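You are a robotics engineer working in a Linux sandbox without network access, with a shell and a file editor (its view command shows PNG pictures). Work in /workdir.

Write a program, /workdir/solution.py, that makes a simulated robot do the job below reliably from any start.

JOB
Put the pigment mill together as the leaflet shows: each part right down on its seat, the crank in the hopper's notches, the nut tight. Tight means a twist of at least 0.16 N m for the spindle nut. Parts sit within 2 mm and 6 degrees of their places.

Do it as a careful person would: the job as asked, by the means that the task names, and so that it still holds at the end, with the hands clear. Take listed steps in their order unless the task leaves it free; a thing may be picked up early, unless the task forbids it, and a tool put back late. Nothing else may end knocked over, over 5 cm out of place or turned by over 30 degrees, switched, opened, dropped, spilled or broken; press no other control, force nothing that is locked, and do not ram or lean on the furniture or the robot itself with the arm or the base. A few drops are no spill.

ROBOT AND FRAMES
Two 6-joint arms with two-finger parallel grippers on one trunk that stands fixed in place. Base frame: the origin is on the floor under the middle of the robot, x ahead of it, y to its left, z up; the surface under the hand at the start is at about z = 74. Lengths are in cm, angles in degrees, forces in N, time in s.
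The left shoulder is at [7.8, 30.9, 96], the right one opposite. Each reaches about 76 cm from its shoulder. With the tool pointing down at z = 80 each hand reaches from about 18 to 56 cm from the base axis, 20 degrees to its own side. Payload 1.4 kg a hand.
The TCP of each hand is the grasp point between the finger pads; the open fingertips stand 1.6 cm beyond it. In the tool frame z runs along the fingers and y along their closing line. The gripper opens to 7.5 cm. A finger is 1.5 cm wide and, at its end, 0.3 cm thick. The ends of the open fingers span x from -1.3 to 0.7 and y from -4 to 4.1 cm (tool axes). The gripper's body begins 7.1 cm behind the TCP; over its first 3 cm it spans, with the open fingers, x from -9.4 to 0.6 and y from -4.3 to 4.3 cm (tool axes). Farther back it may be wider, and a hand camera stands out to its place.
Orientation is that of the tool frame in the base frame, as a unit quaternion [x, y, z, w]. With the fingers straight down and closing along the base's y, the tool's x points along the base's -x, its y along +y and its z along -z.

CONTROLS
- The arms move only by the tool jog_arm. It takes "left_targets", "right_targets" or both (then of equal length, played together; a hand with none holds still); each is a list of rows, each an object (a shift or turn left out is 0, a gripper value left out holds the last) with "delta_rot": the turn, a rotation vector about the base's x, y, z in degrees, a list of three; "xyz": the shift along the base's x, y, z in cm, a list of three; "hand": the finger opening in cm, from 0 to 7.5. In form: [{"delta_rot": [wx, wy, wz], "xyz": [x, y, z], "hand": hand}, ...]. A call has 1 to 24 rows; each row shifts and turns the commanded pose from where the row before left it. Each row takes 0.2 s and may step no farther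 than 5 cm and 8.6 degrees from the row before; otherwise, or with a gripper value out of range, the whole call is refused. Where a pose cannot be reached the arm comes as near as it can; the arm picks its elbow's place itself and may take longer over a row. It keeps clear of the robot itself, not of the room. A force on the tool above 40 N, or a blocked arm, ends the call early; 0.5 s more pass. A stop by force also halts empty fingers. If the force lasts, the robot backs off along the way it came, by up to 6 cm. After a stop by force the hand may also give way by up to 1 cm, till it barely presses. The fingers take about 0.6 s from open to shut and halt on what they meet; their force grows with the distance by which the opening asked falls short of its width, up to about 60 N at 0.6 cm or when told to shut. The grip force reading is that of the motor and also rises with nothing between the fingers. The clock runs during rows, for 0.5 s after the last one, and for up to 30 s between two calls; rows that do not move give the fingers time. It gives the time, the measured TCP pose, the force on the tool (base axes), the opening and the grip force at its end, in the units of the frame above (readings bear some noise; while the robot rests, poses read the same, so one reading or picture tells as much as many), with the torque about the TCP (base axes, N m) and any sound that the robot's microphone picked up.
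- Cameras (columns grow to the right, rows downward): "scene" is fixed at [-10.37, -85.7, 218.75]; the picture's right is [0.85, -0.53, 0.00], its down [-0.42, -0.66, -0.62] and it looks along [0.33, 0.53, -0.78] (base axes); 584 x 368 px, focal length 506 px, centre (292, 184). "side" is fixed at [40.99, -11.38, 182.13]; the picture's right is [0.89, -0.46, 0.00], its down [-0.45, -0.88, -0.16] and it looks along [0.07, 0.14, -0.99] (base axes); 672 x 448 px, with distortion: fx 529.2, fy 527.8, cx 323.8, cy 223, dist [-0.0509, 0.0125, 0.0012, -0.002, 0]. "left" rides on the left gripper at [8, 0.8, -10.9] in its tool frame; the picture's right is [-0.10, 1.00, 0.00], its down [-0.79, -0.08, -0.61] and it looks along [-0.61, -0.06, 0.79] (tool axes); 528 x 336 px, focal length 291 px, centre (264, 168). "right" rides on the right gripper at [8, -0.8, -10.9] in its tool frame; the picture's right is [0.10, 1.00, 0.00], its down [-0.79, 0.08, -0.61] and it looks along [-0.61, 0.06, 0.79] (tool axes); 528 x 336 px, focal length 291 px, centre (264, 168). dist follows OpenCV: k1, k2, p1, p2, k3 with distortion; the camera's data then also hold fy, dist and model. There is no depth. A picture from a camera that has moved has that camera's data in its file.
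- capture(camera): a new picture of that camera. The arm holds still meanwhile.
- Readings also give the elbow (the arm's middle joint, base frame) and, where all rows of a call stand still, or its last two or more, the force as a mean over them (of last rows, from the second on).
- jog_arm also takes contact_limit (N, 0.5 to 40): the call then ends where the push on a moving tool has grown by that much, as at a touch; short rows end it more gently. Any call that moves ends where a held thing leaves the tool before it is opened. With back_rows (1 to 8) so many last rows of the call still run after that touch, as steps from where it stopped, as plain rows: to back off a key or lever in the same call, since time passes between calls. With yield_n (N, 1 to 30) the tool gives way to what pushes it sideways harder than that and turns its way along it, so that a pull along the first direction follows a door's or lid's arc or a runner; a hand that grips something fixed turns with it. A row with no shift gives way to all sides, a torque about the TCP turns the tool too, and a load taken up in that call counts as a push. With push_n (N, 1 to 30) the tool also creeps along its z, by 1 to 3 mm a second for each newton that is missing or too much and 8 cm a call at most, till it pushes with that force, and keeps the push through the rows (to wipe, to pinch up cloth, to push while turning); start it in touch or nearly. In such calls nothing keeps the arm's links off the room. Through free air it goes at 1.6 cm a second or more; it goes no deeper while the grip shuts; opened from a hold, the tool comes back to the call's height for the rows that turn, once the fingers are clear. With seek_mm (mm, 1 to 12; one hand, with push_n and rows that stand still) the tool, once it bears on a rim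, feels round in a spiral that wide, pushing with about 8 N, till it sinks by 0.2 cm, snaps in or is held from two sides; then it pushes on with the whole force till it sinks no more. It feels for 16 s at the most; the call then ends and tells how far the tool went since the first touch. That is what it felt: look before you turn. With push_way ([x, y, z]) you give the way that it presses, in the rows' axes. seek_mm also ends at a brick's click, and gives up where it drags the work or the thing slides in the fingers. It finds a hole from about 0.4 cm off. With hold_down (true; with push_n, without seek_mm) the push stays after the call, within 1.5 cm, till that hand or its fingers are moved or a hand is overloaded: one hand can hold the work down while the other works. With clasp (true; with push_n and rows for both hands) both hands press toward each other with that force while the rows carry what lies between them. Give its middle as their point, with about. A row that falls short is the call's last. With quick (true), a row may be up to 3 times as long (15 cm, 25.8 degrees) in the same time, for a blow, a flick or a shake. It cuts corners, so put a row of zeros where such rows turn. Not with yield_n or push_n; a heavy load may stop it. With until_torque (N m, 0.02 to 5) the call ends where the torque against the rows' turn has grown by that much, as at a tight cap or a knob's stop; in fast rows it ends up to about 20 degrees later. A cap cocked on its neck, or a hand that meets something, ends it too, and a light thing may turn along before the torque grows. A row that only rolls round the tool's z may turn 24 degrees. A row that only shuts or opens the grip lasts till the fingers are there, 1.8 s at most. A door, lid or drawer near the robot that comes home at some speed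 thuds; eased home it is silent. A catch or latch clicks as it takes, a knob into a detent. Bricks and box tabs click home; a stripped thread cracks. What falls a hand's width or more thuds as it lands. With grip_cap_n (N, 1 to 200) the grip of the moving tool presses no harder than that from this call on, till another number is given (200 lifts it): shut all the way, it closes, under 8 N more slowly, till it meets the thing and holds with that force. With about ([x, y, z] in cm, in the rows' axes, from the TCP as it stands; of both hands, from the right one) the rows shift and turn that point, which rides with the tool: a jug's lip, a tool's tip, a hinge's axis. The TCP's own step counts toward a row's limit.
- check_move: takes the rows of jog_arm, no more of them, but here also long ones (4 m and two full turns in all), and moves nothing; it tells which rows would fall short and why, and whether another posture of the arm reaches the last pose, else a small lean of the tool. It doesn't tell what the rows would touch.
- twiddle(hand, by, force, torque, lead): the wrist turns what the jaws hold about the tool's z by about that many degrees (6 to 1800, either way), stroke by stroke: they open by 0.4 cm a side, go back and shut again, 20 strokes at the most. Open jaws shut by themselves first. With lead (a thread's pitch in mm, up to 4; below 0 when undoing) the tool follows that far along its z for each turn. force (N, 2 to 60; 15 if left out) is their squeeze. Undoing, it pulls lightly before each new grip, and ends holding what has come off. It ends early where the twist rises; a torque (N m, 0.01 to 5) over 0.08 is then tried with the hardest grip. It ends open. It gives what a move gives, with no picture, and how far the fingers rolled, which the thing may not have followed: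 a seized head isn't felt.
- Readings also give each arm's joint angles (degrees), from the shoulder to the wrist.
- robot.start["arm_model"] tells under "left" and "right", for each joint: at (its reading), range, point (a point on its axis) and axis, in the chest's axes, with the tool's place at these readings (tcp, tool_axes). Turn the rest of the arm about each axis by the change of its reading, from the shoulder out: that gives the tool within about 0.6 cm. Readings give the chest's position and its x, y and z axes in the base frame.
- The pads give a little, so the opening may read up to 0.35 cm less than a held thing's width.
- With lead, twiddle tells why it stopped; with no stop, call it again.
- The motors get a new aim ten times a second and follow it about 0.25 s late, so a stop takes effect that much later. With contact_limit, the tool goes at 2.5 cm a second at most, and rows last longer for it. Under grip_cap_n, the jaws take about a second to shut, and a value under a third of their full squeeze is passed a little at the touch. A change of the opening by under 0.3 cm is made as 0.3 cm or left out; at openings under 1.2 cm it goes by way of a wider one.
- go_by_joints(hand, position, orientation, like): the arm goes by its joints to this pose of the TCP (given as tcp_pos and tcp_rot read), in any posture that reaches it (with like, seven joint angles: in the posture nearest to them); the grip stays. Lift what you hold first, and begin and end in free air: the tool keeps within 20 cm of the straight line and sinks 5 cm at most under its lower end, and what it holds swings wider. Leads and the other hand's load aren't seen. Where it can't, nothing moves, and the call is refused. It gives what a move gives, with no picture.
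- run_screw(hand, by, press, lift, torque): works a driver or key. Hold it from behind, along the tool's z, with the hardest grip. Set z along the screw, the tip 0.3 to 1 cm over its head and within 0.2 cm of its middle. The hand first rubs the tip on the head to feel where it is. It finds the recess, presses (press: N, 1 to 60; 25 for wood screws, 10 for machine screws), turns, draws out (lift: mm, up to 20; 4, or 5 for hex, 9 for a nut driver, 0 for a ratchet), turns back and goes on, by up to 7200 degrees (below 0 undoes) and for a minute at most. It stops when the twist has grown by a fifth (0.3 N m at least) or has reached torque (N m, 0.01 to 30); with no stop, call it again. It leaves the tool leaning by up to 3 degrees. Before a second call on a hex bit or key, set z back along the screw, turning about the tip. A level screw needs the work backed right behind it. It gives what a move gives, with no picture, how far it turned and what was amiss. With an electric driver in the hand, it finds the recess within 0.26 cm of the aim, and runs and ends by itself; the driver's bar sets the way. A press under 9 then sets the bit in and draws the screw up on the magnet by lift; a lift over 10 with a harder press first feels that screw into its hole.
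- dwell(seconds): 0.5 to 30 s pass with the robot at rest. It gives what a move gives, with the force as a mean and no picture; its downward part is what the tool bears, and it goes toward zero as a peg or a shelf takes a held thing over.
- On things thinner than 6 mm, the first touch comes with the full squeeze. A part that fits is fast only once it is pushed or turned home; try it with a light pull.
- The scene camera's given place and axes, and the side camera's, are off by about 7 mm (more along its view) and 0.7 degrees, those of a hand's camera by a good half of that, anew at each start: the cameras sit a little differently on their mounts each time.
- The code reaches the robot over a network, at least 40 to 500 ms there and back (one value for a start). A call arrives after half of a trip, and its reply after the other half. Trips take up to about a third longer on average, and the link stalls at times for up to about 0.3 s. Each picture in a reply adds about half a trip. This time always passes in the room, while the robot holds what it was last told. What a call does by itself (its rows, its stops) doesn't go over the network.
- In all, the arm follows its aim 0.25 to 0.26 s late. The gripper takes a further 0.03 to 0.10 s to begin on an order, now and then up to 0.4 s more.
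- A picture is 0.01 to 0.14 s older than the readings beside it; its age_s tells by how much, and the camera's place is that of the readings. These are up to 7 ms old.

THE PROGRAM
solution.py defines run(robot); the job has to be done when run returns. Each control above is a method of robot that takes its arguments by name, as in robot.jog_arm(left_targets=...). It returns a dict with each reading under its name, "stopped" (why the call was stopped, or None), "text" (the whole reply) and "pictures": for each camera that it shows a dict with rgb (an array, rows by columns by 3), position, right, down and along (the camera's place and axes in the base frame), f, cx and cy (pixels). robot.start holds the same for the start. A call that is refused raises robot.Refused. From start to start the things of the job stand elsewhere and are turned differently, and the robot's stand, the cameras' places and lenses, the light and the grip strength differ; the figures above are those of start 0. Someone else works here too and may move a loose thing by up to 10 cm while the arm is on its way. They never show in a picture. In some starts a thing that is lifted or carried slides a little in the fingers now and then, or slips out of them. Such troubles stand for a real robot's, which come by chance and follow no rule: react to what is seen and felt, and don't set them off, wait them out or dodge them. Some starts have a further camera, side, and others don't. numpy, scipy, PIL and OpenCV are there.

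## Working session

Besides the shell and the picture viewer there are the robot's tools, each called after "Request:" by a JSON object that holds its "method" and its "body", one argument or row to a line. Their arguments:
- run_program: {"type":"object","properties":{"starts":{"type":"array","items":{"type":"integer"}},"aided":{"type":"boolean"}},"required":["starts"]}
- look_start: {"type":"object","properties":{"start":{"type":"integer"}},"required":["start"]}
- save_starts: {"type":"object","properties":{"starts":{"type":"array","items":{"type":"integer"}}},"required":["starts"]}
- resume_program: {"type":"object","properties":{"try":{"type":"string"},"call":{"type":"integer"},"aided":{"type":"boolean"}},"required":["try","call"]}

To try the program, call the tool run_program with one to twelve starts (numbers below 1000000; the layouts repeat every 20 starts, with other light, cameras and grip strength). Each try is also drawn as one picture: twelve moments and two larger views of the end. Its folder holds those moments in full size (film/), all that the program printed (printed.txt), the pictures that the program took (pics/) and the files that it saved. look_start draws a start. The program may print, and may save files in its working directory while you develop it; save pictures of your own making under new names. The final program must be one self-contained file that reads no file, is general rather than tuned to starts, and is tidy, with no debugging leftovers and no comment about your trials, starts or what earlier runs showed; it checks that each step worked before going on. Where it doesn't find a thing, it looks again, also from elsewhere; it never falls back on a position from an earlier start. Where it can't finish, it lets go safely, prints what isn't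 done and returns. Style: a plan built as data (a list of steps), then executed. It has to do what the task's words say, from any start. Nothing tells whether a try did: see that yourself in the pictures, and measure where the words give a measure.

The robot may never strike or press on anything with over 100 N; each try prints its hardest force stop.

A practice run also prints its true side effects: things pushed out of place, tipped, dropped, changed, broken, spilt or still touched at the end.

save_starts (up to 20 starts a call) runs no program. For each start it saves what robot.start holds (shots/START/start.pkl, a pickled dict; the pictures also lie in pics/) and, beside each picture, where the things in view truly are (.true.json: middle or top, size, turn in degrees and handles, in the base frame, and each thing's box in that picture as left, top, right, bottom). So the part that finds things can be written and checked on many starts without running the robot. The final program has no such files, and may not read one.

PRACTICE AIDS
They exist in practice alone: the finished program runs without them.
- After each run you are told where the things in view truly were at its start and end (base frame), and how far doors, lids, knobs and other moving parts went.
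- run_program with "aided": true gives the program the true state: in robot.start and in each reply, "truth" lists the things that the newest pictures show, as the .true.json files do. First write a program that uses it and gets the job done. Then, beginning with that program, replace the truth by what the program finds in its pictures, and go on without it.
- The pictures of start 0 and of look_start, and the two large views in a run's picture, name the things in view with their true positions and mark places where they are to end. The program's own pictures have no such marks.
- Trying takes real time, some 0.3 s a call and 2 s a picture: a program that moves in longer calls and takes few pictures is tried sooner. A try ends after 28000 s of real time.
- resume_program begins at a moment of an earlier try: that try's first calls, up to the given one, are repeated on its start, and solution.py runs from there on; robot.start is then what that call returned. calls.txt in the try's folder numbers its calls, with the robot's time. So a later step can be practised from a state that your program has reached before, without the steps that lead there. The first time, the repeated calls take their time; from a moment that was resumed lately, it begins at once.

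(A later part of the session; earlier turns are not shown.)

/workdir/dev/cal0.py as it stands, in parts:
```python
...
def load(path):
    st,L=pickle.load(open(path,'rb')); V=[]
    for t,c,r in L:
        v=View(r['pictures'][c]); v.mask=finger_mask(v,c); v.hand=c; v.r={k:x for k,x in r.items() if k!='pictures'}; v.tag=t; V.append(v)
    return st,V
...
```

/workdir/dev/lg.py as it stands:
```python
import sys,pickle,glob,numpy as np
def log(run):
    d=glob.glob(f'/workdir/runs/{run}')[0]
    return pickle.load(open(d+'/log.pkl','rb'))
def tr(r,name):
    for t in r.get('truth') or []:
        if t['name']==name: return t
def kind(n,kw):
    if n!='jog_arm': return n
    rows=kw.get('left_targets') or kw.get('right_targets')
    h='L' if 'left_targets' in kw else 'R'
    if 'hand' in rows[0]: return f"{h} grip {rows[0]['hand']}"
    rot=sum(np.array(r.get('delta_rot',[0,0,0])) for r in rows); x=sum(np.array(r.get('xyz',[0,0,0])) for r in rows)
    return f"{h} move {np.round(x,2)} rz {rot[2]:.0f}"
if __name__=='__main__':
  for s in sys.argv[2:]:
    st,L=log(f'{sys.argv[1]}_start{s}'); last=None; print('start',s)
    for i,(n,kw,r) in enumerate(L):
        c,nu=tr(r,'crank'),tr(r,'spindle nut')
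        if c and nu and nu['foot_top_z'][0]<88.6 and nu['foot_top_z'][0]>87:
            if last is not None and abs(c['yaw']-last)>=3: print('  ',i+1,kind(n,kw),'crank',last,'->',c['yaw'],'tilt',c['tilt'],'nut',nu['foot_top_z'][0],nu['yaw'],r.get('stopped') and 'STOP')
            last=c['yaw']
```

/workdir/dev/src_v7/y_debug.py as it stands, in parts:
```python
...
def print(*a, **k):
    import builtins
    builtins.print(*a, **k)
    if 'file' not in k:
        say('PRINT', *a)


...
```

```bash
cd /workdir/dev; cat drops.py; python3 drops.py 2>&1 | cut -c1-220 | tail -60
```

```text
from lg import *
names=['bedstone','runner stone','copper hopper','crank','spindle nut']
for d in sorted(glob.glob('/workdir/runs/*/log.pkl')):
    run=d.split('/')[-2]
    try: st,L=log(run)
    except Exception as e: continue
    if not L or len(L[0])!=3: continue
    for i,(n,kw,r) in enumerate(L):
        if r.get('stopped') and 'left the tool' in r['stopped']:
            h='left' if 'left_targets' in kw else 'right'
            prev={}
            for j in range(i):
                for t in L[j][2].get('truth') or []: prev[t['name']]=t
            p=np.array(L[i-1][2].get(h+'_tcp_pos') or L[i-2][2].get(h+'_tcp_pos') or L[i-3][2].get(h+'_tcp_pos'))
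            nm=min([x for x in names if x in prev],key=lambda x:np.linalg.norm(np.array(prev[x]['centre'])-p)) if prev else None
            aft=[tr(x[2],nm) for x in L[i:i+12] if tr(x[2],nm)]
            print(run,i+1,nm,kind(n,kw),r['stopped'][:18],'tcp',r[h+'_tcp_pos'],'before',nm and prev[nm]['centre'],'after',aft and (aft[-1]['centre'],aft[-1]['tilt']), 'thud' if 'thud' in r['text'] else '')
013_start12 617 crank R grip 0.0 stopped in row 1 ( tcp [54.36, -2.46, 91.26] before [54.5, -2.5, 88.9] after ([54.5, -2.5, 88.9], 0) 
013_start13 570 crank R move [-0.84  0.52 -0.18] rz -74 stopped in row 3 ( tcp [54.44, -1.65, 91.75] before [54.5, -2.4, 88.9] after ([54.5, -2.4, 88.9], 0) 
013_start16 115 runner stone R move [-0.12 -0.04 13.03] rz 0 stopped in row 1 ( tcp [52.16, -18.63, 79.0] before [52.0, -18.4, 76.8] after ([52.2, -18.2, 76.8], 0) 
013_start18 583 crank R move [-0.37  0.31 -0.07] rz -74 stopped in row 4 ( tcp [54.67, -2.33, 90.86] before [54.2, -2.4, 88.9] after ([54.2, -2.4, 88.9], 0) 
014_start12 260 spindle nut R move [ 0.02 -0.   12.99] rz -0 stopped in row 7 ( tcp [51.46, -29.18, 90.6] before [51.5, -29.2, 78.9] after ([52.3, -27.4, 76.0], 0) 
014_start13 27 bedstone L move [-0.12  0.05 13.54] rz 0 stopped in row 1 ( tcp [55.94, 8.04, 81.34] before [56.0, 8.5, 76.3] after ([56.0, 8.5, 76.3], 0) 
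014_start13 47 bedstone L move [-0.18  0.09 13.74] rz -0 stopped in row 8 ( tcp [55.76, 7.73, 94.21] before [55.8, 8.5, 78.5] after ([57.5, 7.1, 76.3], 0) 
014_start16 202 crank R move [-7.000e-02  1.000e-02  1.257e+01] rz -0 stopped in row 5 ( tcp [59.84, -34.85, 88.08] before [59.6, -29.0, 80.7] after ([59.6, -30.6, 78.1], 0) 
014_start3 102 runner stone R move [-0.41 -0.06 13.7 ] rz -0 stopped in row 7 ( tcp [51.63, -18.67, 90.59] before [51.5, -18.8, 79.1] after ([51.9, -19.0, 76.8], 0) 
015_start21 234 copper hopper L move [-0.19  0.04 13.02] rz -0 stopped in row 5 ( tcp [52.47, 25.04, 88.72] before [52.7, 25.3, 79.9] after ([53.7, 25.1, 77.0], 0) 
015_start25 228 copper hopper L move [-0.29  0.06 12.97] rz -0 stopped in row 5 ( tcp [52.24, 24.73, 88.03] before [52.6, 25.3, 79.7] after ([53.5, 26.3, 77.0], 0) 
015_start25 251 copper hopper L move [-0.2   0.04 12.98] rz -0 stopped in row 8 ( tcp [52.91, 25.8, 92.55] before [53.3, 26.3, 79.6] after ([53.6, 26.6, 77.0], 0) 
015_start26 21 bedstone L move [-0.27  0.1  13.32] rz -0 stopped in row 4 ( tcp [51.43, 14.8, 86.72] before [51.5, 15.2, 79.0] after ([51.9, 14.9, 76.3], 0) 
015_start26 275 crank R move [-0.14 -0.08 -0.82] rz -0 stopped in row 1 ( tcp [53.14, -7.46, 91.55] before [54.6, -2.5, 89.3] after ([54.5, -2.5, 88.9], 0) 
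015_start31 34 bedstone L move [-0.54  0.18 13.23] rz -0 stopped in row 8 ( tcp [50.82, 14.88, 93.47] before [51.3, 15.1, 78.9] after ([51.4, 15.0, 76.3], 0) thud
015_start31 35 bedstone L move [0 0 0] rz 0 stopped in row 1 ( tcp [50.83, 14.92, 93.44] before [51.4, 15.0, 76.3] after ([51.4, 15.0, 76.3], 0) 
016_start21 403 spindle nut R move [-0.53 -0.35 -0.29] rz -74 stopped in row 8 ( tcp [55.63, -1.18, 92.36] before [54.5, -2.0, 89.2] after ([54.5, -2.0, 89.2], 0) 
016_start26 304 crank R move [-0.15  0.02 13.82] rz -0 stopped in row 2 ( tcp [59.63, -35.45, 85.68] before [59.7, -29.4, 78.7] after ([59.6, -29.2, 78.1], 0) 
016_start36 590 crank R move [0.43 0.64 0.02] rz -74 stopped in row 14  tcp [55.77, -2.53, 89.76] before [54.6, -2.4, 88.9] after ([54.6, -2.4, 88.9], 0) 
016_start38 102 runner stone R move [7.000e-02 1.000e-02 1.323e+01] rz -0 stopped in row 5 ( tcp [52.2, -18.67, 86.82] before [52.0, -18.5, 79.6] after ([52.7, -18.5, 76.8], 0) 
017_start47 162 copper hopper L move [-0.11  0.02 13.26] rz -0 stopped in row 7 ( tcp [52.59, 25.34, 90.91] before [52.4, 25.5, 79.7] after ([53.4, 24.2, 77.0], 0) 
017_start49 169 copper hopper L move [-3.00e-02  1.00e-02  1.28e+01] rz -0 stopped in row 8 ( tcp [52.56, 24.81, 95.02] before [52.7, 25.5, 77.1] after ([53.0, 27.0, 77.0], 0) 
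017_start49 190 copper hopper L move [-0.08  0.01  2.98] rz -0 stopped in row 3 ( tcp [52.62, 26.55, 82.42] before [53.1, 27.1, 77.1] after ([53.8, 26.5, 77.0], 0) 
017_start50 101 runner stone R move [-0.24 -0.03 12.9 ] rz -0 stopped in row 5 ( tcp [51.87, -18.7, 88.56] before [52.2, -18.6, 79.8] after ([52.8, -18.7, 76.8], 0) 
017_start50 640 crank R move [ 0.02 -0.03 -0.12] rz -2 stopped in row 1 ( tcp [55.4, -1.26, 90.99] before [54.6, -2.4, 88.9] after ([54.6, -2.4, 88.9], 0) 
018_start51 249 crank R move [-0.14  0.02  3.28] rz -0 stopped in row 3 ( tcp [59.07, -35.49, 82.78] before [59.8, -29.0, 78.1] after ([59.1, -29.5, 78.1], 0) 
018_start58 342 spindle nut R move [ 0.15 -0.    3.35] rz -0 stopped in row 3 ( tcp [51.28, -28.93, 79.57] before [51.4, -29.0, 76.0] after ([51.6, -28.6, 76.0], 0) 
018_start61 37 bedstone L move [-0.32  0.11 13.52] rz -0 stopped in row 8 ( tcp [51.39, 14.69, 93.5] before [51.7, 15.1, 78.7] after ([52.2, 14.8, 76.3], 0) thud
019_start49 38 bedstone L move [-0.17  0.06 13.02] rz -0 stopped in row 8 ( tcp [51.59, 13.83, 95.04] before [52.0, 14.9, 79.0] after ([52.5, 14.8, 76.3], 0) 
019_start49 188 runner stone R move [0.14 0.02 3.39] rz -0 stopped in row 3 ( tcp [51.94, -18.43, 80.3] before [52.0, -18.5, 76.8] after ([52.0, -18.7, 76.8], 0) 
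019_start49 189 runner stone R move [0 0 0] rz 0 stopped in row 1 ( tcp [51.91, -18.41, 80.25] before [52.0, -18.7, 76.8] after ([52.0, -18.7, 76.8], 0) 
019_start52 35 bedstone L move [ 0.14 -0.05  3.28] rz -0 stopped in row 3 ( tcp [51.81, 14.67, 80.14] before [52.1, 15.0, 76.3] after ([52.2, 15.0, 76.3], 0) 
019_start58 176 runner stone R move [-0.32 -0.04 13.14] rz -0 stopped in row 5 ( tcp [52.0, -18.73, 86.79] before [52.0, -18.6, 79.5] after ([52.4, -18.5, 76.8], 0) 
019_start58 208 runner stone R move [-0.13 -0.02 13.58] rz -0 stopped in row 6 ( tcp [52.31, -18.58, 89.33] before [52.2, -18.6, 79.3] after ([53.0, -18.9, 76.8], 0) 
019_start58 309 copper hopper L move [-0.29  0.05 13.  ] rz -0 stopped in row 5 ( tcp [52.36, 25.24, 88.13] before [52.6, 25.5, 79.7] after ([53.2, 25.2, 77.0], 0) 
019_start58 354 copper hopper L move [  1.21 -27.3   -0.21] rz -50 stopped in row 1 ( tcp [52.71, 24.37, 94.35] before [52.9, 25.0, 92.2] after ([52.9, 25.2, 77.0], 0) 
019_start61 194 copper hopper L move [0 0 0] rz 0 stopped in row 1 ( tcp [52.62, 25.14, 93.37] before [52.8, 25.7, 77.0] after ([52.8, 25.7, 77.0], 0) 
020_start30 125 runner stone R move [0.02 0.   3.41] rz -0 stopped in row 3 ( tcp [51.65, -18.87, 80.5] before [52.0, -18.5, 76.8] after ([51.8, -18.6, 76.8], 0) 
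020_start44 126 runner stone R move [0.04 0.01 3.46] rz -0 stopped in row 3 ( tcp [56.24, -15.29, 79.57] before [56.5, -14.8, 76.8] after ([56.5, -14.9, 76.8], 0) 
020_start44 240 copper hopper L move [-0.29  0.05 13.05] rz -0 stopped in row 8 ( tcp [52.23, 25.09, 93.22] before [52.6, 25.5, 79.8] after ([52.8, 25.0, 77.0], 0) 
023_start121 327 spindle nut R move [-0.19  0.   12.67] rz -0 stopped in row 7 ( tcp [50.81, -28.92, 91.09] before [51.1, -28.8, 78.6] after ([53.1, -32.9, 76.0], 180) 
023_start64 476 spindle nut R move [ 0.25  0.04 -0.06] rz -74 stopped in row 1 ( tcp [54.99, -2.56, 90.89] before [54.5, -2.0, 89.0] after ([54.5, -2.0, 89.0], 0) 
```

```bash
cd /workdir/dev; cat > k4.py <<'E'
from lg import *
import sys
st,L=log(sys.argv[1])
for i in range(int(sys.argv[2])-1,int(sys.argv[3])):
    n,kw,r=L[i]
    T={t['name'][:4]:t for t in r.get('truth') or []}
    print(i+1,kind(n,kw)[:44].ljust(44),r.get('right_tcp_pos'),r.get('right_wrist_force'),r.get('right_grip_width'),' '.join(f"{k} {T[k]['centre'][:3]} y{T[k]['yaw']:.0f} t{T[k]['tilt']}" for k in ('mill','cran','spin') if k in T))
E
python3 k4.py 023_start123 651 686; python3 k4.py 023_start113 624 648; ls ../runs/023_start123/v12* ../runs/023_start113/v11[5-9]*
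```

```text
651 capture                                      None None None mill [54.5, -1.9, 82.3] y-90 t0 cran [54.5, -2.5, 88.9] y-90 t0 spin [54.5, -1.9, 88.6] y-175 t0
652 R move [-0.28  0.4  -0.4 ] rz 1              [54.38, -2.15, 90.07] [-3.9, -0.8, 1.7] 5.2 mill [54.5, -1.9, 82.3] y-90 t0 cran [54.5, -2.5, 88.9] y-90 t0 spin [54.5, -1.9, 88.6] y-175 t0
653 R grip 0.0                                   [54.28, -2.09, 89.97] [-5.4, -3.0, 0.2] 3.13 mill [54.5, -1.9, 82.3] y-90 t0 cran [54.5, -2.5, 88.9] y-90 t0 spin [54.5, -1.9, 88.6] y-175 t0
654 R move [-0.    0.55  0.01] rz -75            [54.1, -1.62, 90.08] [-6.6, -6.2, 2.1] 3.13 mill [54.5, -1.9, 82.3] y-90 t0 cran [54.6, -2.5, 88.9] y-90 t0 spin [54.5, -1.9, 88.6] y113 t0
655 R grip 5.2                                   [54.16, -1.69, 90.18] [0.6, -0.6, 0.4] 5.24 mill [54.5, -1.9, 82.3] y-90 t0 cran [54.6, -2.5, 88.9] y-90 t0 spin [54.5, -1.9, 88.6] y113 t0
656 R move [ 0.06 -0.8   0.15] rz 74             [54.79, -2.35, 90.17] [-5.5, -2.5, -0.3] 5.24 mill [54.5, -1.9, 82.3] y-90 t0 cran [54.5, -2.5, 88.9] y-90 t0 spin [54.5, -1.9, 88.6] y113 t0
657 R move [0 0 0] rz 0                          [54.44, -2.34, 90.07] [-6.2, -1.8, -1.4] 5.24 mill [54.5, -1.9, 82.3] y-90 t0 cran [54.5, -2.5, 88.9] y-90 t0 spin [54.5, -1.9, 88.6] y113 t0
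658 R move [0 0 0] rz 0                          [54.45, -2.34, 90.08] [-6.0, -2.5, -1.2] 5.24 mill [54.5, -1.9, 82.3] y-90 t0 cran [54.5, -2.5, 88.9] y-90 t0 spin [54.5, -1.9, 88.6] y113 t0
659 capture                                      None None None mill [54.5, -1.9, 82.3] y-90 t0 cran [54.5, -2.5, 88.9] y-90 t0 spin [54.5, -1.9, 88.6] y113 t0
660 R move [ 0.21  0.36 -0.06] rz 1              [54.39, -2.21, 89.95] [0.8, 1.0, 1.4] 5.24 mill [54.5, -1.9, 82.3] y-90 t0 cran [54.5, -2.5, 88.9] y-90 t0 spin [54.5, -1.9, 88.6] y113 t0
661 R grip 0.0                                   [54.34, -2.1, 89.86] [-1.6, -1.4, 0.8] 3.06 mill [54.5, -1.9, 82.3] y-90 t0 cran [54.5, -2.5, 88.9] y-90 t0 spin [54.5, -1.9, 88.6] y112 t0
662 R move [-0.26  0.42 -0.32] rz -75            [54.15, -1.62, 89.96] [-6.3, -5.2, 2.1] 3.06 mill [54.5, -1.9, 82.3] y-90 t0 cran [54.6, -2.5, 88.9] y-90 t0 spin [54.5, -1.9, 88.6] y39 t0
663 R grip 5.2                                   [54.18, -1.72, 90.06] [0.6, 0.5, -0.4] 5.17 mill [54.5, -1.9, 82.3] y-90 t0 cran [54.6, -2.5, 88.9] y-90 t0 spin [54.5, -1.9, 88.6] y39 t0
664 R move [ 0.05 -0.65  0.11] rz 74             [54.5, -2.14, 89.86] [1.1, 0.4, 1.8] 5.17 mill [54.5, -1.9, 82.3] y-90 t0 cran [54.6, -2.5, 88.9] y-85 t0 spin [54.5, -1.9, 88.6] y39 t0
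665 R move [0 0 0] rz 0                          [54.42, -2.21, 89.77] [3.1, 1.3, 0.5] 5.17 mill [54.5, -1.9, 82.3] y-90 t0 cran [54.6, -2.5, 88.9] y-85 t0 spin [54.5, -1.9, 88.6] y39 t0
666 capture                                      None None None mill [54.5, -1.9, 82.3] y-90 t0 cran [54.6, -2.5, 88.9] y-85 t0 spin [54.5, -1.9, 88.6] y39 t0
667 R move [ 0.06 -0.07 -0.03] rz 5              [54.51, -2.27, 89.9] [-7.1, -1.9, -0.9] 5.17 mill [54.5, -1.9, 82.3] y-90 t0 cran [54.6, -2.5, 88.9] y-85 t0 spin [54.5, -1.9, 88.6] y39 t0
668 R grip 0.0                                   [54.47, -2.29, 89.76] [-2.3, -0.9, -0.1] 3.13 mill [54.5, -1.9, 82.3] y-90 t0 cran [54.6, -2.5, 88.9] y-85 t0 spin [54.5, -1.9, 88.6] y39 t0
669 R move [-0.43  0.44 -0.6 ] rz -75            [54.23, -1.72, 89.75] [-6.6, -3.8, 5.5] 3.13 mill [54.5, -1.9, 82.3] y-90 t0 cran [54.6, -2.5, 88.9] y-85 t0 spin [54.5, -1.9, 88.6] y-33 t0
670 R grip 5.2                                   [54.29, -1.77, 89.94] [-1.1, -1.5, 0.2] 5.24 mill [54.5, -1.9, 82.3] y-90 t0 cran [54.6, -2.5, 88.9] y-85 t0 spin [54.5, -1.9, 88.6] y-33 t0
671 R move [ 0.3  -0.5   0.65] rz 72             [54.68, -2.35, 89.98] [-5.8, -2.9, -1.1] 5.24 mill [54.5, -1.9, 82.3] y-90 t0 cran [54.6, -2.5, 88.9] y-84 t0 spin [54.5, -1.9, 88.6] y-33 t0
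672 R move [0 0 0] rz 0                          [54.38, -2.32, 89.93] [-6.0, -1.6, -0.4] 5.24 mill [54.5, -1.9, 82.3] y-90 t0 cran [54.6, -2.5, 88.9] y-84 t0 spin [54.5, -1.9, 88.6] y-33 t0
673 R move [0 0 0] rz 0                          [54.39, -2.32, 89.93] [-6.0, -1.2, -1.2] 5.24 mill [54.5, -1.9, 82.3] y-90 t0 cran [54.6, -2.5, 88.9] y-84 t0 spin [54.5, -1.9, 88.6] y-33 t0
674 capture                                      None None None mill [54.5, -1.9, 82.3] y-90 t0 cran [54.6, -2.5, 88.9] y-84 t0 spin [54.5, -1.9, 88.6] y-33 t0
675 R move [ 0.05 -0.01 -0.27] rz 4              [54.49, -2.43, 89.62] [-6.1, -1.7, -0.1] 5.24 mill [54.5, -1.9, 82.3] y-90 t0 cran [54.6, -2.5, 88.9] y-84 t0 spin [54.5, -1.9, 88.6] y-33 t0
676 R move [-0.01  0.14  0.59] rz 0              [54.35, -2.33, 89.79] [3.6, 2.7, -0.8] 5.24 mill [54.5, -1.9, 82.3] y-90 t0 cran [54.6, -2.5, 88.9] y-84 t0 spin [54.5, -1.9, 88.6] y-33 t0
677 R move [ 0.24 -0.03  0.11] rz -1             [54.28, -2.2, 89.74] [5.0, 2.2, -0.3] 5.24 mill [54.5, -1.9, 82.3] y-90 t0 cran [54.6, -2.5, 88.9] y-84 t0 spin [54.5, -1.9, 88.6] y-33 t0
678 R grip 0.0                                   [54.39, -2.07, 90.03] [6.4, 3.0, -0.1] 3.06 mill [54.5, -1.9, 82.3] y-90 t0 cran [54.6, -2.5, 88.9] y-84 t0 spin [54.5, -1.9, 88.6] y-33 t0
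679 R move [-0.52  0.48 -0.65] rz -74            [54.28, -1.89, 90.02] [2.6, 0.8, 1.6] 3.06 mill [54.5, -1.9, 82.3] y-90 t0 cran [54.6, -2.5, 88.9] y-84 t0 spin [54.5, -1.9, 88.6] y-70 t0
680 R grip 5.2                                   [54.26, -1.91, 90.01] [3.1, 1.6, 0.5] 5.17 mill [54.5, -1.9, 82.3] y-90 t0 cran [54.6, -2.5, 88.9] y-84 t0 spin [54.5, -1.9, 88.6] y-70 t0
681 R move [-0.1 -0.4 -0.1] rz 19                [54.5, -2.24, 90.19] [-5.3, -3.2, -0.7] 5.17 mill [54.5, -1.9, 82.3] y-90 t0 cran [54.6, -2.5, 88.9] y-84 t0 spin [54.5, -1.9, 88.6] y-70 t0
682 R move [0 0 0] rz 0                          [54.26, -2.25, 90.13] [-5.3, -3.3, -0.2] 5.17 mill [54.5, -1.9, 82.3] y-90 t0 cran [54.6, -2.5, 88.9] y-84 t0 spin [54.5, -1.9, 88.6] y-70 t0
683 R move [0 0 0] rz 0                          [54.26, -2.24, 90.13] [-6.3, -1.9, -1.1] 5.17 mill [54.5, -1.9, 82.3] y-90 t0 cran [54.6, -2.5, 88.9] y-84 t0 spin [54.5, -1.9, 88.6] y-70 t0
684 capture                                      None None None mill [54.5, -1.9, 82.3] y-90 t0 cran [54.6, -2.5, 88.9] y-84 t0 spin [54.5, -1.9, 88.6] y-70 t0
685 R move [0.33 0.13 0.25] rz 1                 [54.22, -2.31, 89.83] [4.0, 1.9, 0.5] 5.17 mill [54.5, -1.9, 82.3] y-90 t0 cran [54.6, -2.5, 88.9] y-84 t0 spin [54.5, -1.9, 88.6] y-70 t0
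686 R move [0.29 0.01 0.3 ] rz -1                [54.45, -2.19, 89.98] [4.1, 0.6, -0.3] 5.17 mill [54.5, -1.9, 82.3] y-90 t0 cran [54.6, -2.5, 88.9] y-84 t0 spin [54.5, -1.9, 88.6] y-70 t0
624 R move [-0.67  0.56 -0.31] rz -75            [54.06, -1.26, 90.81] [-4.7, -5.2, 1.2] 3.02 mill [54.6, -1.9, 82.3] y-90 t0 cran [54.8, -2.3, 88.9] y-67 t0 spin [54.6, -1.9, 88.7] y-114 t0
625 R grip 5.2                                   [54.11, -1.32, 90.89] [1.6, 1.1, -0.3] 5.26 mill [54.6, -1.9, 82.3] y-90 t0 cran [54.8, -2.3, 88.9] y-67 t0 spin [54.6, -1.9, 88.7] y-114 t0
626 R move [ 0.43 -0.72  0.15] rz 74             [54.47, -2.0, 90.66] [-6.6, -2.6, -1.0] 5.26 mill [54.6, -1.9, 82.3] y-90 t0 cran [54.7, -2.4, 88.9] y-65 t0 spin [54.6, -1.9, 88.7] y-114 t0
627 R move [0 0 0] rz 0                          [54.16, -1.94, 90.62] [-7.4, -2.7, -0.7] 5.26 mill [54.6, -1.9, 82.3] y-90 t0 cran [54.7, -2.4, 88.9] y-65 t0 spin [54.6, -1.9, 88.7] y-114 t0
628 R move [0 0 0] rz 0                          [54.17, -1.94, 90.63] [-5.8, -2.4, -1.0] 5.26 mill [54.6, -1.9, 82.3] y-90 t0 cran [54.7, -2.4, 88.9] y-65 t0 spin [54.6, -1.9, 88.7] y-114 t0
629 capture                                      None None None mill [54.6, -1.9, 82.3] y-90 t0 cran [54.7, -2.4, 88.9] y-65 t0 spin [54.6, -1.9, 88.7] y-114 t0
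630 R move [ 0.34  0.02 -0.02] rz 3              [54.28, -2.24, 90.38] [1.0, 0.6, 1.8] 5.26 mill [54.6, -1.9, 82.3] y-90 t0 cran [54.7, -2.4, 88.9] y-65 t0 spin [54.6, -1.9, 88.7] y-114 t0
631 R move [0.19 0.41 0.66] rz 1                 [54.65, -1.67, 91.14] [-6.7, -3.0, -0.1] 5.26 mill [54.6, -1.9, 82.3] y-90 t0 cran [54.7, -2.4, 88.9] y-65 t0 spin [54.6, -1.9, 88.7] y-114 t0
632 R move [-0.52 -0.57 -0.56] rz -1             [54.1, -1.93, 90.47] [6.1, 2.4, -0.2] 5.26 mill [54.6, -1.9, 82.3] y-90 t0 cran [54.7, -2.4, 88.9] y-65 t0 spin [54.6, -1.9, 88.7] y-114 t0
633 R grip 0.0                                   [54.23, -2.09, 90.4] [-6.4, -1.5, -0.7] 3.17 mill [54.6, -1.9, 82.3] y-90 t0 cran [54.7, -2.4, 88.9] y-65 t0 spin [54.6, -2.0, 88.7] y-115 t0
634 R move [-0.86  0.94 -0.77] rz -74            [53.43, -1.14, 90.26] [-4.9, -4.4, 3.9] 3.17 mill [54.6, -1.9, 82.3] y-90 t0 cran [54.7, -2.4, 88.9] y-65 t0 spin [54.6, -1.9, 88.6] y174 t0
635 R grip 5.2                                   [53.51, -1.29, 90.41] [-0.4, -0.5, -0.3] 5.15 mill [54.6, -1.9, 82.3] y-90 t0 cran [54.7, -2.4, 88.9] y-65 t0 spin [54.6, -1.9, 88.6] y173 t0
636 R move [ 0.91 -0.63  0.62] rz 73             [54.37, -1.9, 90.54] [-6.2, -2.1, -0.9] 5.15 mill [54.6, -1.9, 82.3] y-90 t0 cran [54.7, -2.4, 88.9] y-64 t0 spin [54.6, -1.9, 88.6] y173 t0
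637 R move [0 0 0] rz 0                          [54.32, -1.89, 90.56] [-6.2, -2.3, -0.7] 5.15 mill [54.6, -1.9, 82.3] y-90 t0 cran [54.7, -2.4, 88.9] y-64 t0 spin [54.6, -1.9, 88.6] y173 t0
638 R move [0 0 0] rz 0                          [54.33, -1.89, 90.57] [-6.8, -2.9, -1.5] 5.15 mill [54.6, -1.9, 82.3] y-90 t0 cran [54.7, -2.4, 88.9] y-64 t0 spin [54.6, -1.9, 88.6] y173 t0
639 capture                                      None None None mill [54.6, -1.9, 82.3] y-90 t0 cran [54.7, -2.4, 88.9] y-64 t0 spin [54.6, -1.9, 88.6] y173 t0
640 R move [ 0.33 -0.01  0.21] rz 2              [54.42, -2.0, 90.65] [0.1, 0.8, 0.9] 5.15 mill [54.6, -1.9, 82.3] y-90 t0 cran [54.7, -2.4, 88.9] y-64 t0 spin [54.6, -1.9, 88.6] y173 t0
641 R grip 0.0                                   [54.46, -1.97, 90.51] [-2.4, -2.3, 0.6] 3.06 mill [54.6, -1.9, 82.3] y-90 t0 cran [54.7, -2.4, 88.9] y-64 t0 spin [54.6, -1.9, 88.6] y173 t0
642 R move [-0.98  0.39 -0.86] rz -75            [53.75, -1.22, 90.39] [-7.3, -3.9, 4.4] 3.06 mill [54.6, -1.9, 82.3] y-90 t0 cran [54.7, -2.4, 88.9] y-64 t0 spin [54.6, -1.9, 88.6] y100 t0
643 R grip 5.2                                   [53.83, -1.3, 90.54] [1.6, 0.7, 0.9] 5.26 mill [54.6, -1.9, 82.3] y-90 t0 cran [54.7, -2.4, 88.9] y-64 t0 spin [54.6, -1.9, 88.6] y100 t0
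644 R move [ 0.66 -0.57  0.47] rz 73             [54.49, -2.09, 90.37] [-5.7, -2.1, -1.1] 5.26 mill [54.6, -1.9, 82.3] y-90 t0 cran [54.7, -2.4, 88.9] y-63 t0 spin [54.6, -1.9, 88.6] y100 t0
645 R move [0 0 0] rz 0                          [54.31, -2.06, 90.37] [-6.5, -2.5, -0.9] 5.26 mill [54.6, -1.9, 82.3] y-90 t0 cran [54.7, -2.4, 88.9] y-63 t0 spin [54.6, -1.9, 88.6] y100 t0
646 R move [0 0 0] rz 0                          [54.31, -2.06, 90.37] [-6.2, -1.6, -0.3] 5.26 mill [54.6, -1.9, 82.3] y-90 t0 cran [54.7, -2.4, 88.9] y-63 t0 spin [54.6, -1.9, 88.6] y100 t0
647 capture                                      None None None mill [54.6, -1.9, 82.3] y-90 t0 cran [54.7, -2.4, 88.9] y-63 t0 spin [54.6, -1.9, 88.6] y100 t0
648 R grip 4.449999999999999                     [54.32, -2.07, 90.36] [-1.3, 0.3, 0.2] 4.46 mill [54.6, -1.9, 82.3] y-90 t0 cran [54.7, -2.4, 88.9] y-63 t0 spin [54.6, -1.9, 88.6] y100 t0
../runs/023_start113/v115_r_regrip_nut.jpg
../runs/023_start123/v120_l_watch.jpg
../runs/023_start123/v121_l_crank_error.jpg
../runs/023_start123/v122_r_watch.jpg
../runs/023_start123/v123_r_crank_error.jpg
../runs/023_start123/v124_r_reach_in.jpg
../runs/023_start123/v125_r_regrip_nut.jpg
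```

```bash
cd /workdir; python3 - <<'E'
import glob
from PIL import Image
import numpy as np
ims=[]
for d,sl in (('023_start123',slice(-7,-1)),('023_start120',slice(-5,-2))):
    p=sorted(glob.glob(f'/workdir/runs/{d}/pics/*_right.png'))[sl]
    print(p)
    for q in p:
        a=np.array(Image.open(q).convert('RGB')).astype(float)/255
        ims.append(Image.fromarray((255*a**.6).astype('uint8')).rotate(180).crop((140,90,400,300)).resize((520,420),Image.LANCZOS))
w,h=ims[0].size
M=Image.new('RGB',(w*3,h*3))
for i,m in enumerate(ims): M.paste(m,((i%3)*w,(i//3)*h))
M.save('/workdir/z.png')
E
```

```text
['/workdir/runs/023_start123/pics/696_right.png', '/workdir/runs/023_start123/pics/705_right.png', '/workdir/runs/023_start123/pics/713_right.png', '/workdir/runs/023_start123/pics/720_right.png', '/workdir/runs/023_start123/pics/729_right.png', '/workdir/runs/023_start123/pics/739_right.png']
['/workdir/runs/023_start120/pics/737_right.png', '/workdir/runs/023_start120/pics/747_right.png', '/workdir/runs/023_start120/pics/754_right.png']
```

View /workdir/z.png

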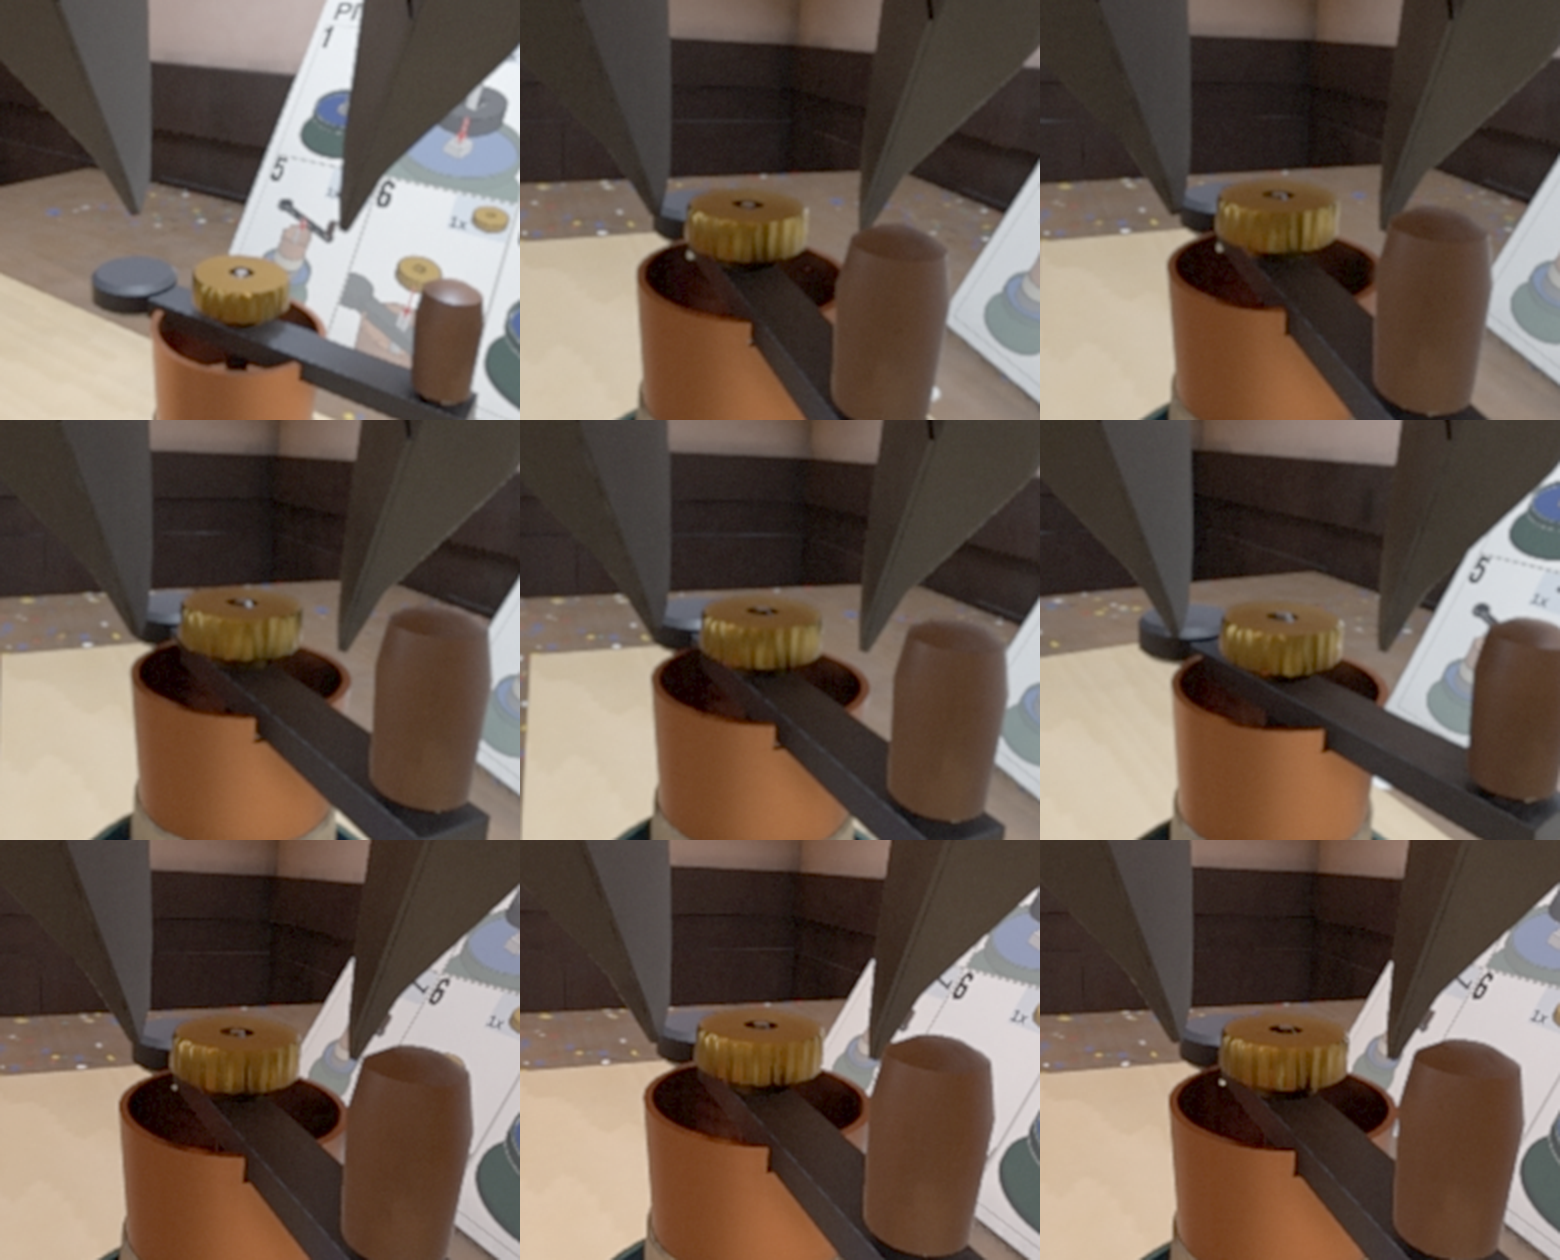

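```bash
cd /workdir/dev; cat lg.py; ls; head -c 200 src/y_state.py; echo; cat src/z_exp.py; python3 - <<'E'
from lg import *
import numpy as np
seen=[]
for s in range(20,32):
    st,L=log(f'015_start{s}')
    T={}
    for n,kw,r in L[:60]:
        for t in r.get('truth') or []: T.setdefault(t['name'],t)
    for k in T:
        if k[:4]=='leaf' or (k[:3]=='kit' and s==20): print(s,T[k])
print(st['arm_model']['right'])
E
```

```text
import sys,pickle,glob,numpy as np
def log(run):
    d=glob.glob(f'/workdir/runs/{run}')[0]
    return pickle.load(open(d+'/log.pkl','rb'))
def tr(r,name):
    for t in r.get('truth') or []:
        if t['name']==name: return t
def kind(n,kw):
    if n!='jog_arm': return n
    rows=kw.get('left_targets') or kw.get('right_targets')
    h='L' if 'left_targets' in kw else 'R'
    if 'hand' in rows[0]: return f"{h} grip {rows[0]['hand']}"
    rot=sum(np.array(r.get('delta_rot',[0,0,0])) for r in rows); x=sum(np.array(r.get('xyz',[0,0,0])) for r in rows)
    return f"{h} move {np.round(x,2)} rz {rot[2]:.0f}"
if __name__=='__main__':
  for s in sys.argv[2:]:
    st,L=log(f'{sys.argv[1]}_start{s}'); last=None; print('start',s)
    for i,(n,kw,r) in enumerate(L):
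        c,nu=tr(r,'crank'),tr(r,'spindle nut')
        if c and nu and nu['foot_top_z'][0]<88.6 and nu['foot_top_z'][0]>87:
            if last is not None and abs(c['yaw']-last)>=3: print('  ',i+1,kind(n,kw),'crank',last,'->',c['yaw'],'tilt',c['tilt'],'nut',nu['foot_top_z'][0],nu['yaw'],r.get('stopped') and 'STOP')
            last=c['yaw']
a.txt
a2.py
b.txt
b1.py
c1.py
c2.py
cal0.py
cal1.py
cal2.py
cams0.pkl
cams1.pkl
cams3.pkl
camsall.pkl
colors.py
crop.py
dims.json
dims.py
dims2.json
drops.py
e1.py
e2.py
e3.py
e4.py
emb.py
events.py
fing.py
fitall.py
fr.py
h1.py
h2.py
h3.py
h4.py
k1.py
k2.py
k3.py
k4.py
kcal.py
kin.py
ld.py
lg.py
lib0.py
load.py
mk.sh
mkd.sh
mont.py
mv.py
p1.py
r1.log
r2.log
replay.py
rz.py
shadow.py
shapes0.py
show.py
show2.py
shrep.py
slips.py
src
src_v1
src_v2
src_v3
src_v4
src_v5
src_v6
src_v7
sub.py
t1.py
t2.py
t3.py
t4.py
u1.py
var
vis0.py
win.py
y1.py
y2.py
y3.py
y4.py
y5.py
y6.py
y7.py
y8.py
ya.pkl
yb.pkl
yw.py
zoom.py
import base64, zlib
STATE = zlib.decompress(base64.b64decode('eJx0vGc811/cP27vZEf23nuvc+yUkZ3ISEZkz5RKkgiJaBElGQ0kRcP7lGSrrEjIHhnZMqp//+t3ne+Nq0efG92QuqFXz/N6rlcsRZZCJ8n/fE5lSqRQegZFeIRnpnAERgQER8u5HQ

def run(robot):
    job = load_state(Spy(robot))
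    L, R = job.hands
    f = FITTINGS[4]; nut = job.part(NUT); mill = job.mill
    print([t for t in DBG['truth'] or [] if 'nut' in t['name']])
    def tr(n): return [(t['yaw'], t['foot_top_z'][0]) for t in DBG['truth'] or [] if t['name'] == n]
    def rep(tag):
        say(tag, 'hd', round(yaw_of(R.pose() @ inv(pose(R=tool_axes(0, 46)))), 1), 'nut', job.on_mill(nut)[:3, 3], 'F', R.arm.force, 'T', R.arm.torque, 'w', R.arm.opening, DBG['last']['right_finger_force'], tr('spindle nut'), tr('crank'), tr('mill base'))
    def G(hd, z):
        return job.grasp_pose(f, hd, 46, mill.pose() @ upright((0, 0, z)))
    z = job.on_mill(nut)[2, 3]
    nut.hand_over(mill, (0.02, 0.02, 0.05, .5, .5, 1))
    R.grip(4.6)
    hi, lo = 80, -20
    R.move(G(hi, z), 0.15, TIP)
    for k in range(30):
        R.grip(0, 12)
        T0 = R.pose(); M = mill.pose()
        near = z < 12.47
        st = R.glide([M @ upright((0, 0, -a * .125 / 360), -a) @ inv(M) @ T0 for a in np.linspace(0, hi - lo, 48 if near else 15)[1:]], until_torque=0.12 if near else 0.2); rep('turned')
        if st:
            break
        R.grip(4.6); z -= 100 * .125 / 360
        R.glide([G(a, z) for a in np.linspace(lo, hi, 15)[1:]])
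        nut.loosen((0.02, 0.02, 0.05, .3, .3, 0))
        if k % 3 == 0 or z < 12.55:
            job.look(R, nut, tag='open'); z = job.on_mill(nut)[2, 3]; say('   z', z, 'seat', job.seat_height(f))
        R.move(G(hi, z), 0.15, TIP, tries=3)
    print([t for t in DBG['truth'] or [] if 'nut' in t['name']])
    R.grip(4.6); rep('open')
    hd = yaw_of(R.pose() @ inv(pose(R=tool_axes(0, 46))))
    R.glide([G(a, z) for a in np.linspace(hd, 60, 15)[1:]]); job.look(R, nut, tag='open'); job.look(L, nut, tag='open'); z = job.on_mill(nut)[2, 3]; say('   z', z, 'seat', job.seat_height(f))
    R.move(G(60, z), 0.1, TIP)
    save_state(job, 'snug')
    for force in (8, 15, 30, 60):
        R.grip(0, force); rep(f'shut {force}')
        for i in range(10):
            M = mill.pose()
            R.glide([M @ upright((0, 0, 0), -2) @ inv(M) @ R.pose(), ]); rep('  step')
20 {'name': 'kit board', 'centre': [57.8, -2.0, 75.0], 'size': [74.0, 20.0, 2.1], 'yaw': -90.0, 'tilt': 0, 'foot_top_z': [74.0, 76.1]}
20 {'name': 'leaflet', 'centre': [81.6, 8.8, 87.3], 'size': [42.0, 19.3, 26.5], 'yaw': -89.0, 'tilt': 0, 'foot_top_z': [74.0, 100.5]}
21 {'name': 'leaflet', 'centre': [83.2, -6.3, 87.3], 'size': [42.0, 19.3, 26.5], 'yaw': -96.0, 'tilt': 0, 'foot_top_z': [74.0, 100.5]}
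22 {'name': 'leaflet', 'centre': [80.6, -7.9, 87.3], 'size': [42.0, 19.3, 26.5], 'yaw': -91.0, 'tilt': 0, 'foot_top_z': [74.0, 100.5]}
23 {'name': 'leaflet', 'centre': [83.9, -6.7, 87.3], 'size': [42.0, 19.3, 26.5], 'yaw': -96.0, 'tilt': 0, 'foot_top_z': [74.0, 100.5]}
24 {'name': 'leaflet', 'centre': [83.9, 1.1, 87.3], 'size': [42.0, 19.3, 26.5], 'yaw': -103.0, 'tilt': 0, 'foot_top_z': [74.0, 100.5]}
25 {'name': 'leaflet', 'centre': [83.4, -10.9, 87.3], 'size': [42.0, 19.3, 26.5], 'yaw': -79.0, 'tilt': 0, 'foot_top_z': [74.0, 100.5]}
26 {'name': 'leaflet', 'centre': [83.9, 7.6, 87.3], 'size': [42.0, 19.3, 26.5], 'yaw': -84.0, 'tilt': 0, 'foot_top_z': [74.0, 100.5]}
27 {'name': 'leaflet', 'centre': [80.1, -8.5, 87.3], 'size': [42.0, 19.3, 26.5], 'yaw': -90.0, 'tilt': 0, 'foot_top_z': [74.0, 100.5]}
28 {'name': 'leaflet', 'centre': [83.8, 0.7, 87.3], 'size': [42.0, 19.3, 26.5], 'yaw': -87.0, 'tilt': 0, 'foot_top_z': [74.0, 100.5]}
29 {'name': 'leaflet', 'centre': [82.0, -3.3, 87.3], 'size': [42.0, 19.3, 26.5], 'yaw': -88.0, 'tilt': 0, 'foot_top_z': [74.0, 100.5]}
30 {'name': 'leaflet', 'centre': [84.8, 8.2, 87.3], 'size': [42.0, 19.3, 26.5], 'yaw': -86.0, 'tilt': 0, 'foot_top_z': [74.0, 100.5]}
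31 {'name': 'leaflet', 'centre': [82.8, -15.6, 87.3], 'size': [42.0, 19.3, 26.5], 'yaw': -80.0, 'tilt': 0, 'foot_top_z': [74.0, 100.5]}
{'at': [-39.59, 4.6, 0.0, 98.58, 77.13, 90.45, -39.08], 'range': [[-148.0, 173.0], [-88.0, 118.0], [0.0, 0.0], [2.0, 175.0], [-88.0, 88.0], [2.0, 178.0], [-118.0, 118.0]], 'point': [[6.0, -30.0, -4.09], [7.54, -31.27, 0.0], [7.54, -31.27, 0.0], [9.17, -32.62, 26.32], [28.61, -48.69, 26.57], [31.62, -51.19, 19.15], [28.55, -48.68, 15.64]], 'axis': [[0.0, 0.0, 1.0], [0.6372, 0.7707, 0.0], [0.0, 0.0, 0.0], [0.6372, 0.7707, 0.0], [0.6372, 0.7707, 0.0], [-0.7706, 0.6372, 0.0054], [-0.0092, -0.0026, -1.0]], 'slides': [False, False, False, False, False, False, False], 'tcp': [24.03, -48.68, 2.58], 'tool_axes': [[-0.9999, 0.0088, 0.0091], [0.0087, 1.0, -0.0027], [-0.0092, -0.0026, -1.0]]}
```

```bash
cd /workdir; ls runs/023_start121/v08[1-9]*; python3 - <<'E'
import pickle,glob,json
from PIL import Image
import numpy as np
st,L=pickle.load(open('/workdir/runs/023_start121/log.pkl','rb'))
P=sorted(glob.glob('/workdir/runs/023_start121/pics/*.png'))
print(len(P),sum(n=='capture' for n,_,_ in L),P[:6])
caps=[i+1 for i,(n,_,_) in enumerate(L) if n=='capture']
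P=[p for p in P if not p.split('/')[-1].startswith('000')]
m=dict(zip(caps,P))
ims=[]
for c in (308,315,318,334,341,348,352,365):
    a=np.array(Image.open(m[c]).convert('RGB')).astype(float)/255; print(c,m[c])
    ims.append(Image.fromarray((255*a**.7).astype('uint8')).rotate(180))
w,h=ims[0].size
M=Image.new('RGB',(w*3,h*3))
for i,x in enumerate(ims): M.paste(x,((i%3)*w,(i//3)*h))
M.save('/workdir/z.png')
E
```

```text
runs/023_start121/v081_r_find.jpg
runs/023_start121/v082_l_watch.jpg
runs/023_start121/v083_r_approach.jpg
runs/023_start121/v084_r_approach.jpg
runs/023_start121/v085_r_approach.jpg
runs/023_start121/v086_r_carry.jpg
runs/023_start121/v087_r_confirm.jpg
runs/023_start121/v088_l_confirm.jpg
runs/023_start121/v089_r_confirm.jpg
212 208 ['/workdir/runs/023_start121/pics/000_left.png', '/workdir/runs/023_start121/pics/000_right.png', '/workdir/runs/023_start121/pics/000_scene.png', '/workdir/runs/023_start121/pics/000_side.png', '/workdir/runs/023_start121/pics/003_left.png', '/workdir/runs/023_start121/pics/007_right.png']
308 /workdir/runs/023_start121/pics/343_right.png
315 /workdir/runs/023_start121/pics/350_right.png
318 /workdir/runs/023_start121/pics/353_right.png
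334 /workdir/runs/023_start121/pics/370_right.png
341 /workdir/runs/023_start121/pics/378_right.png
348 /workdir/runs/023_start121/pics/385_right.png
352 /workdir/runs/023_start121/pics/389_right.png
365 /workdir/runs/023_start121/pics/403_right.png
```

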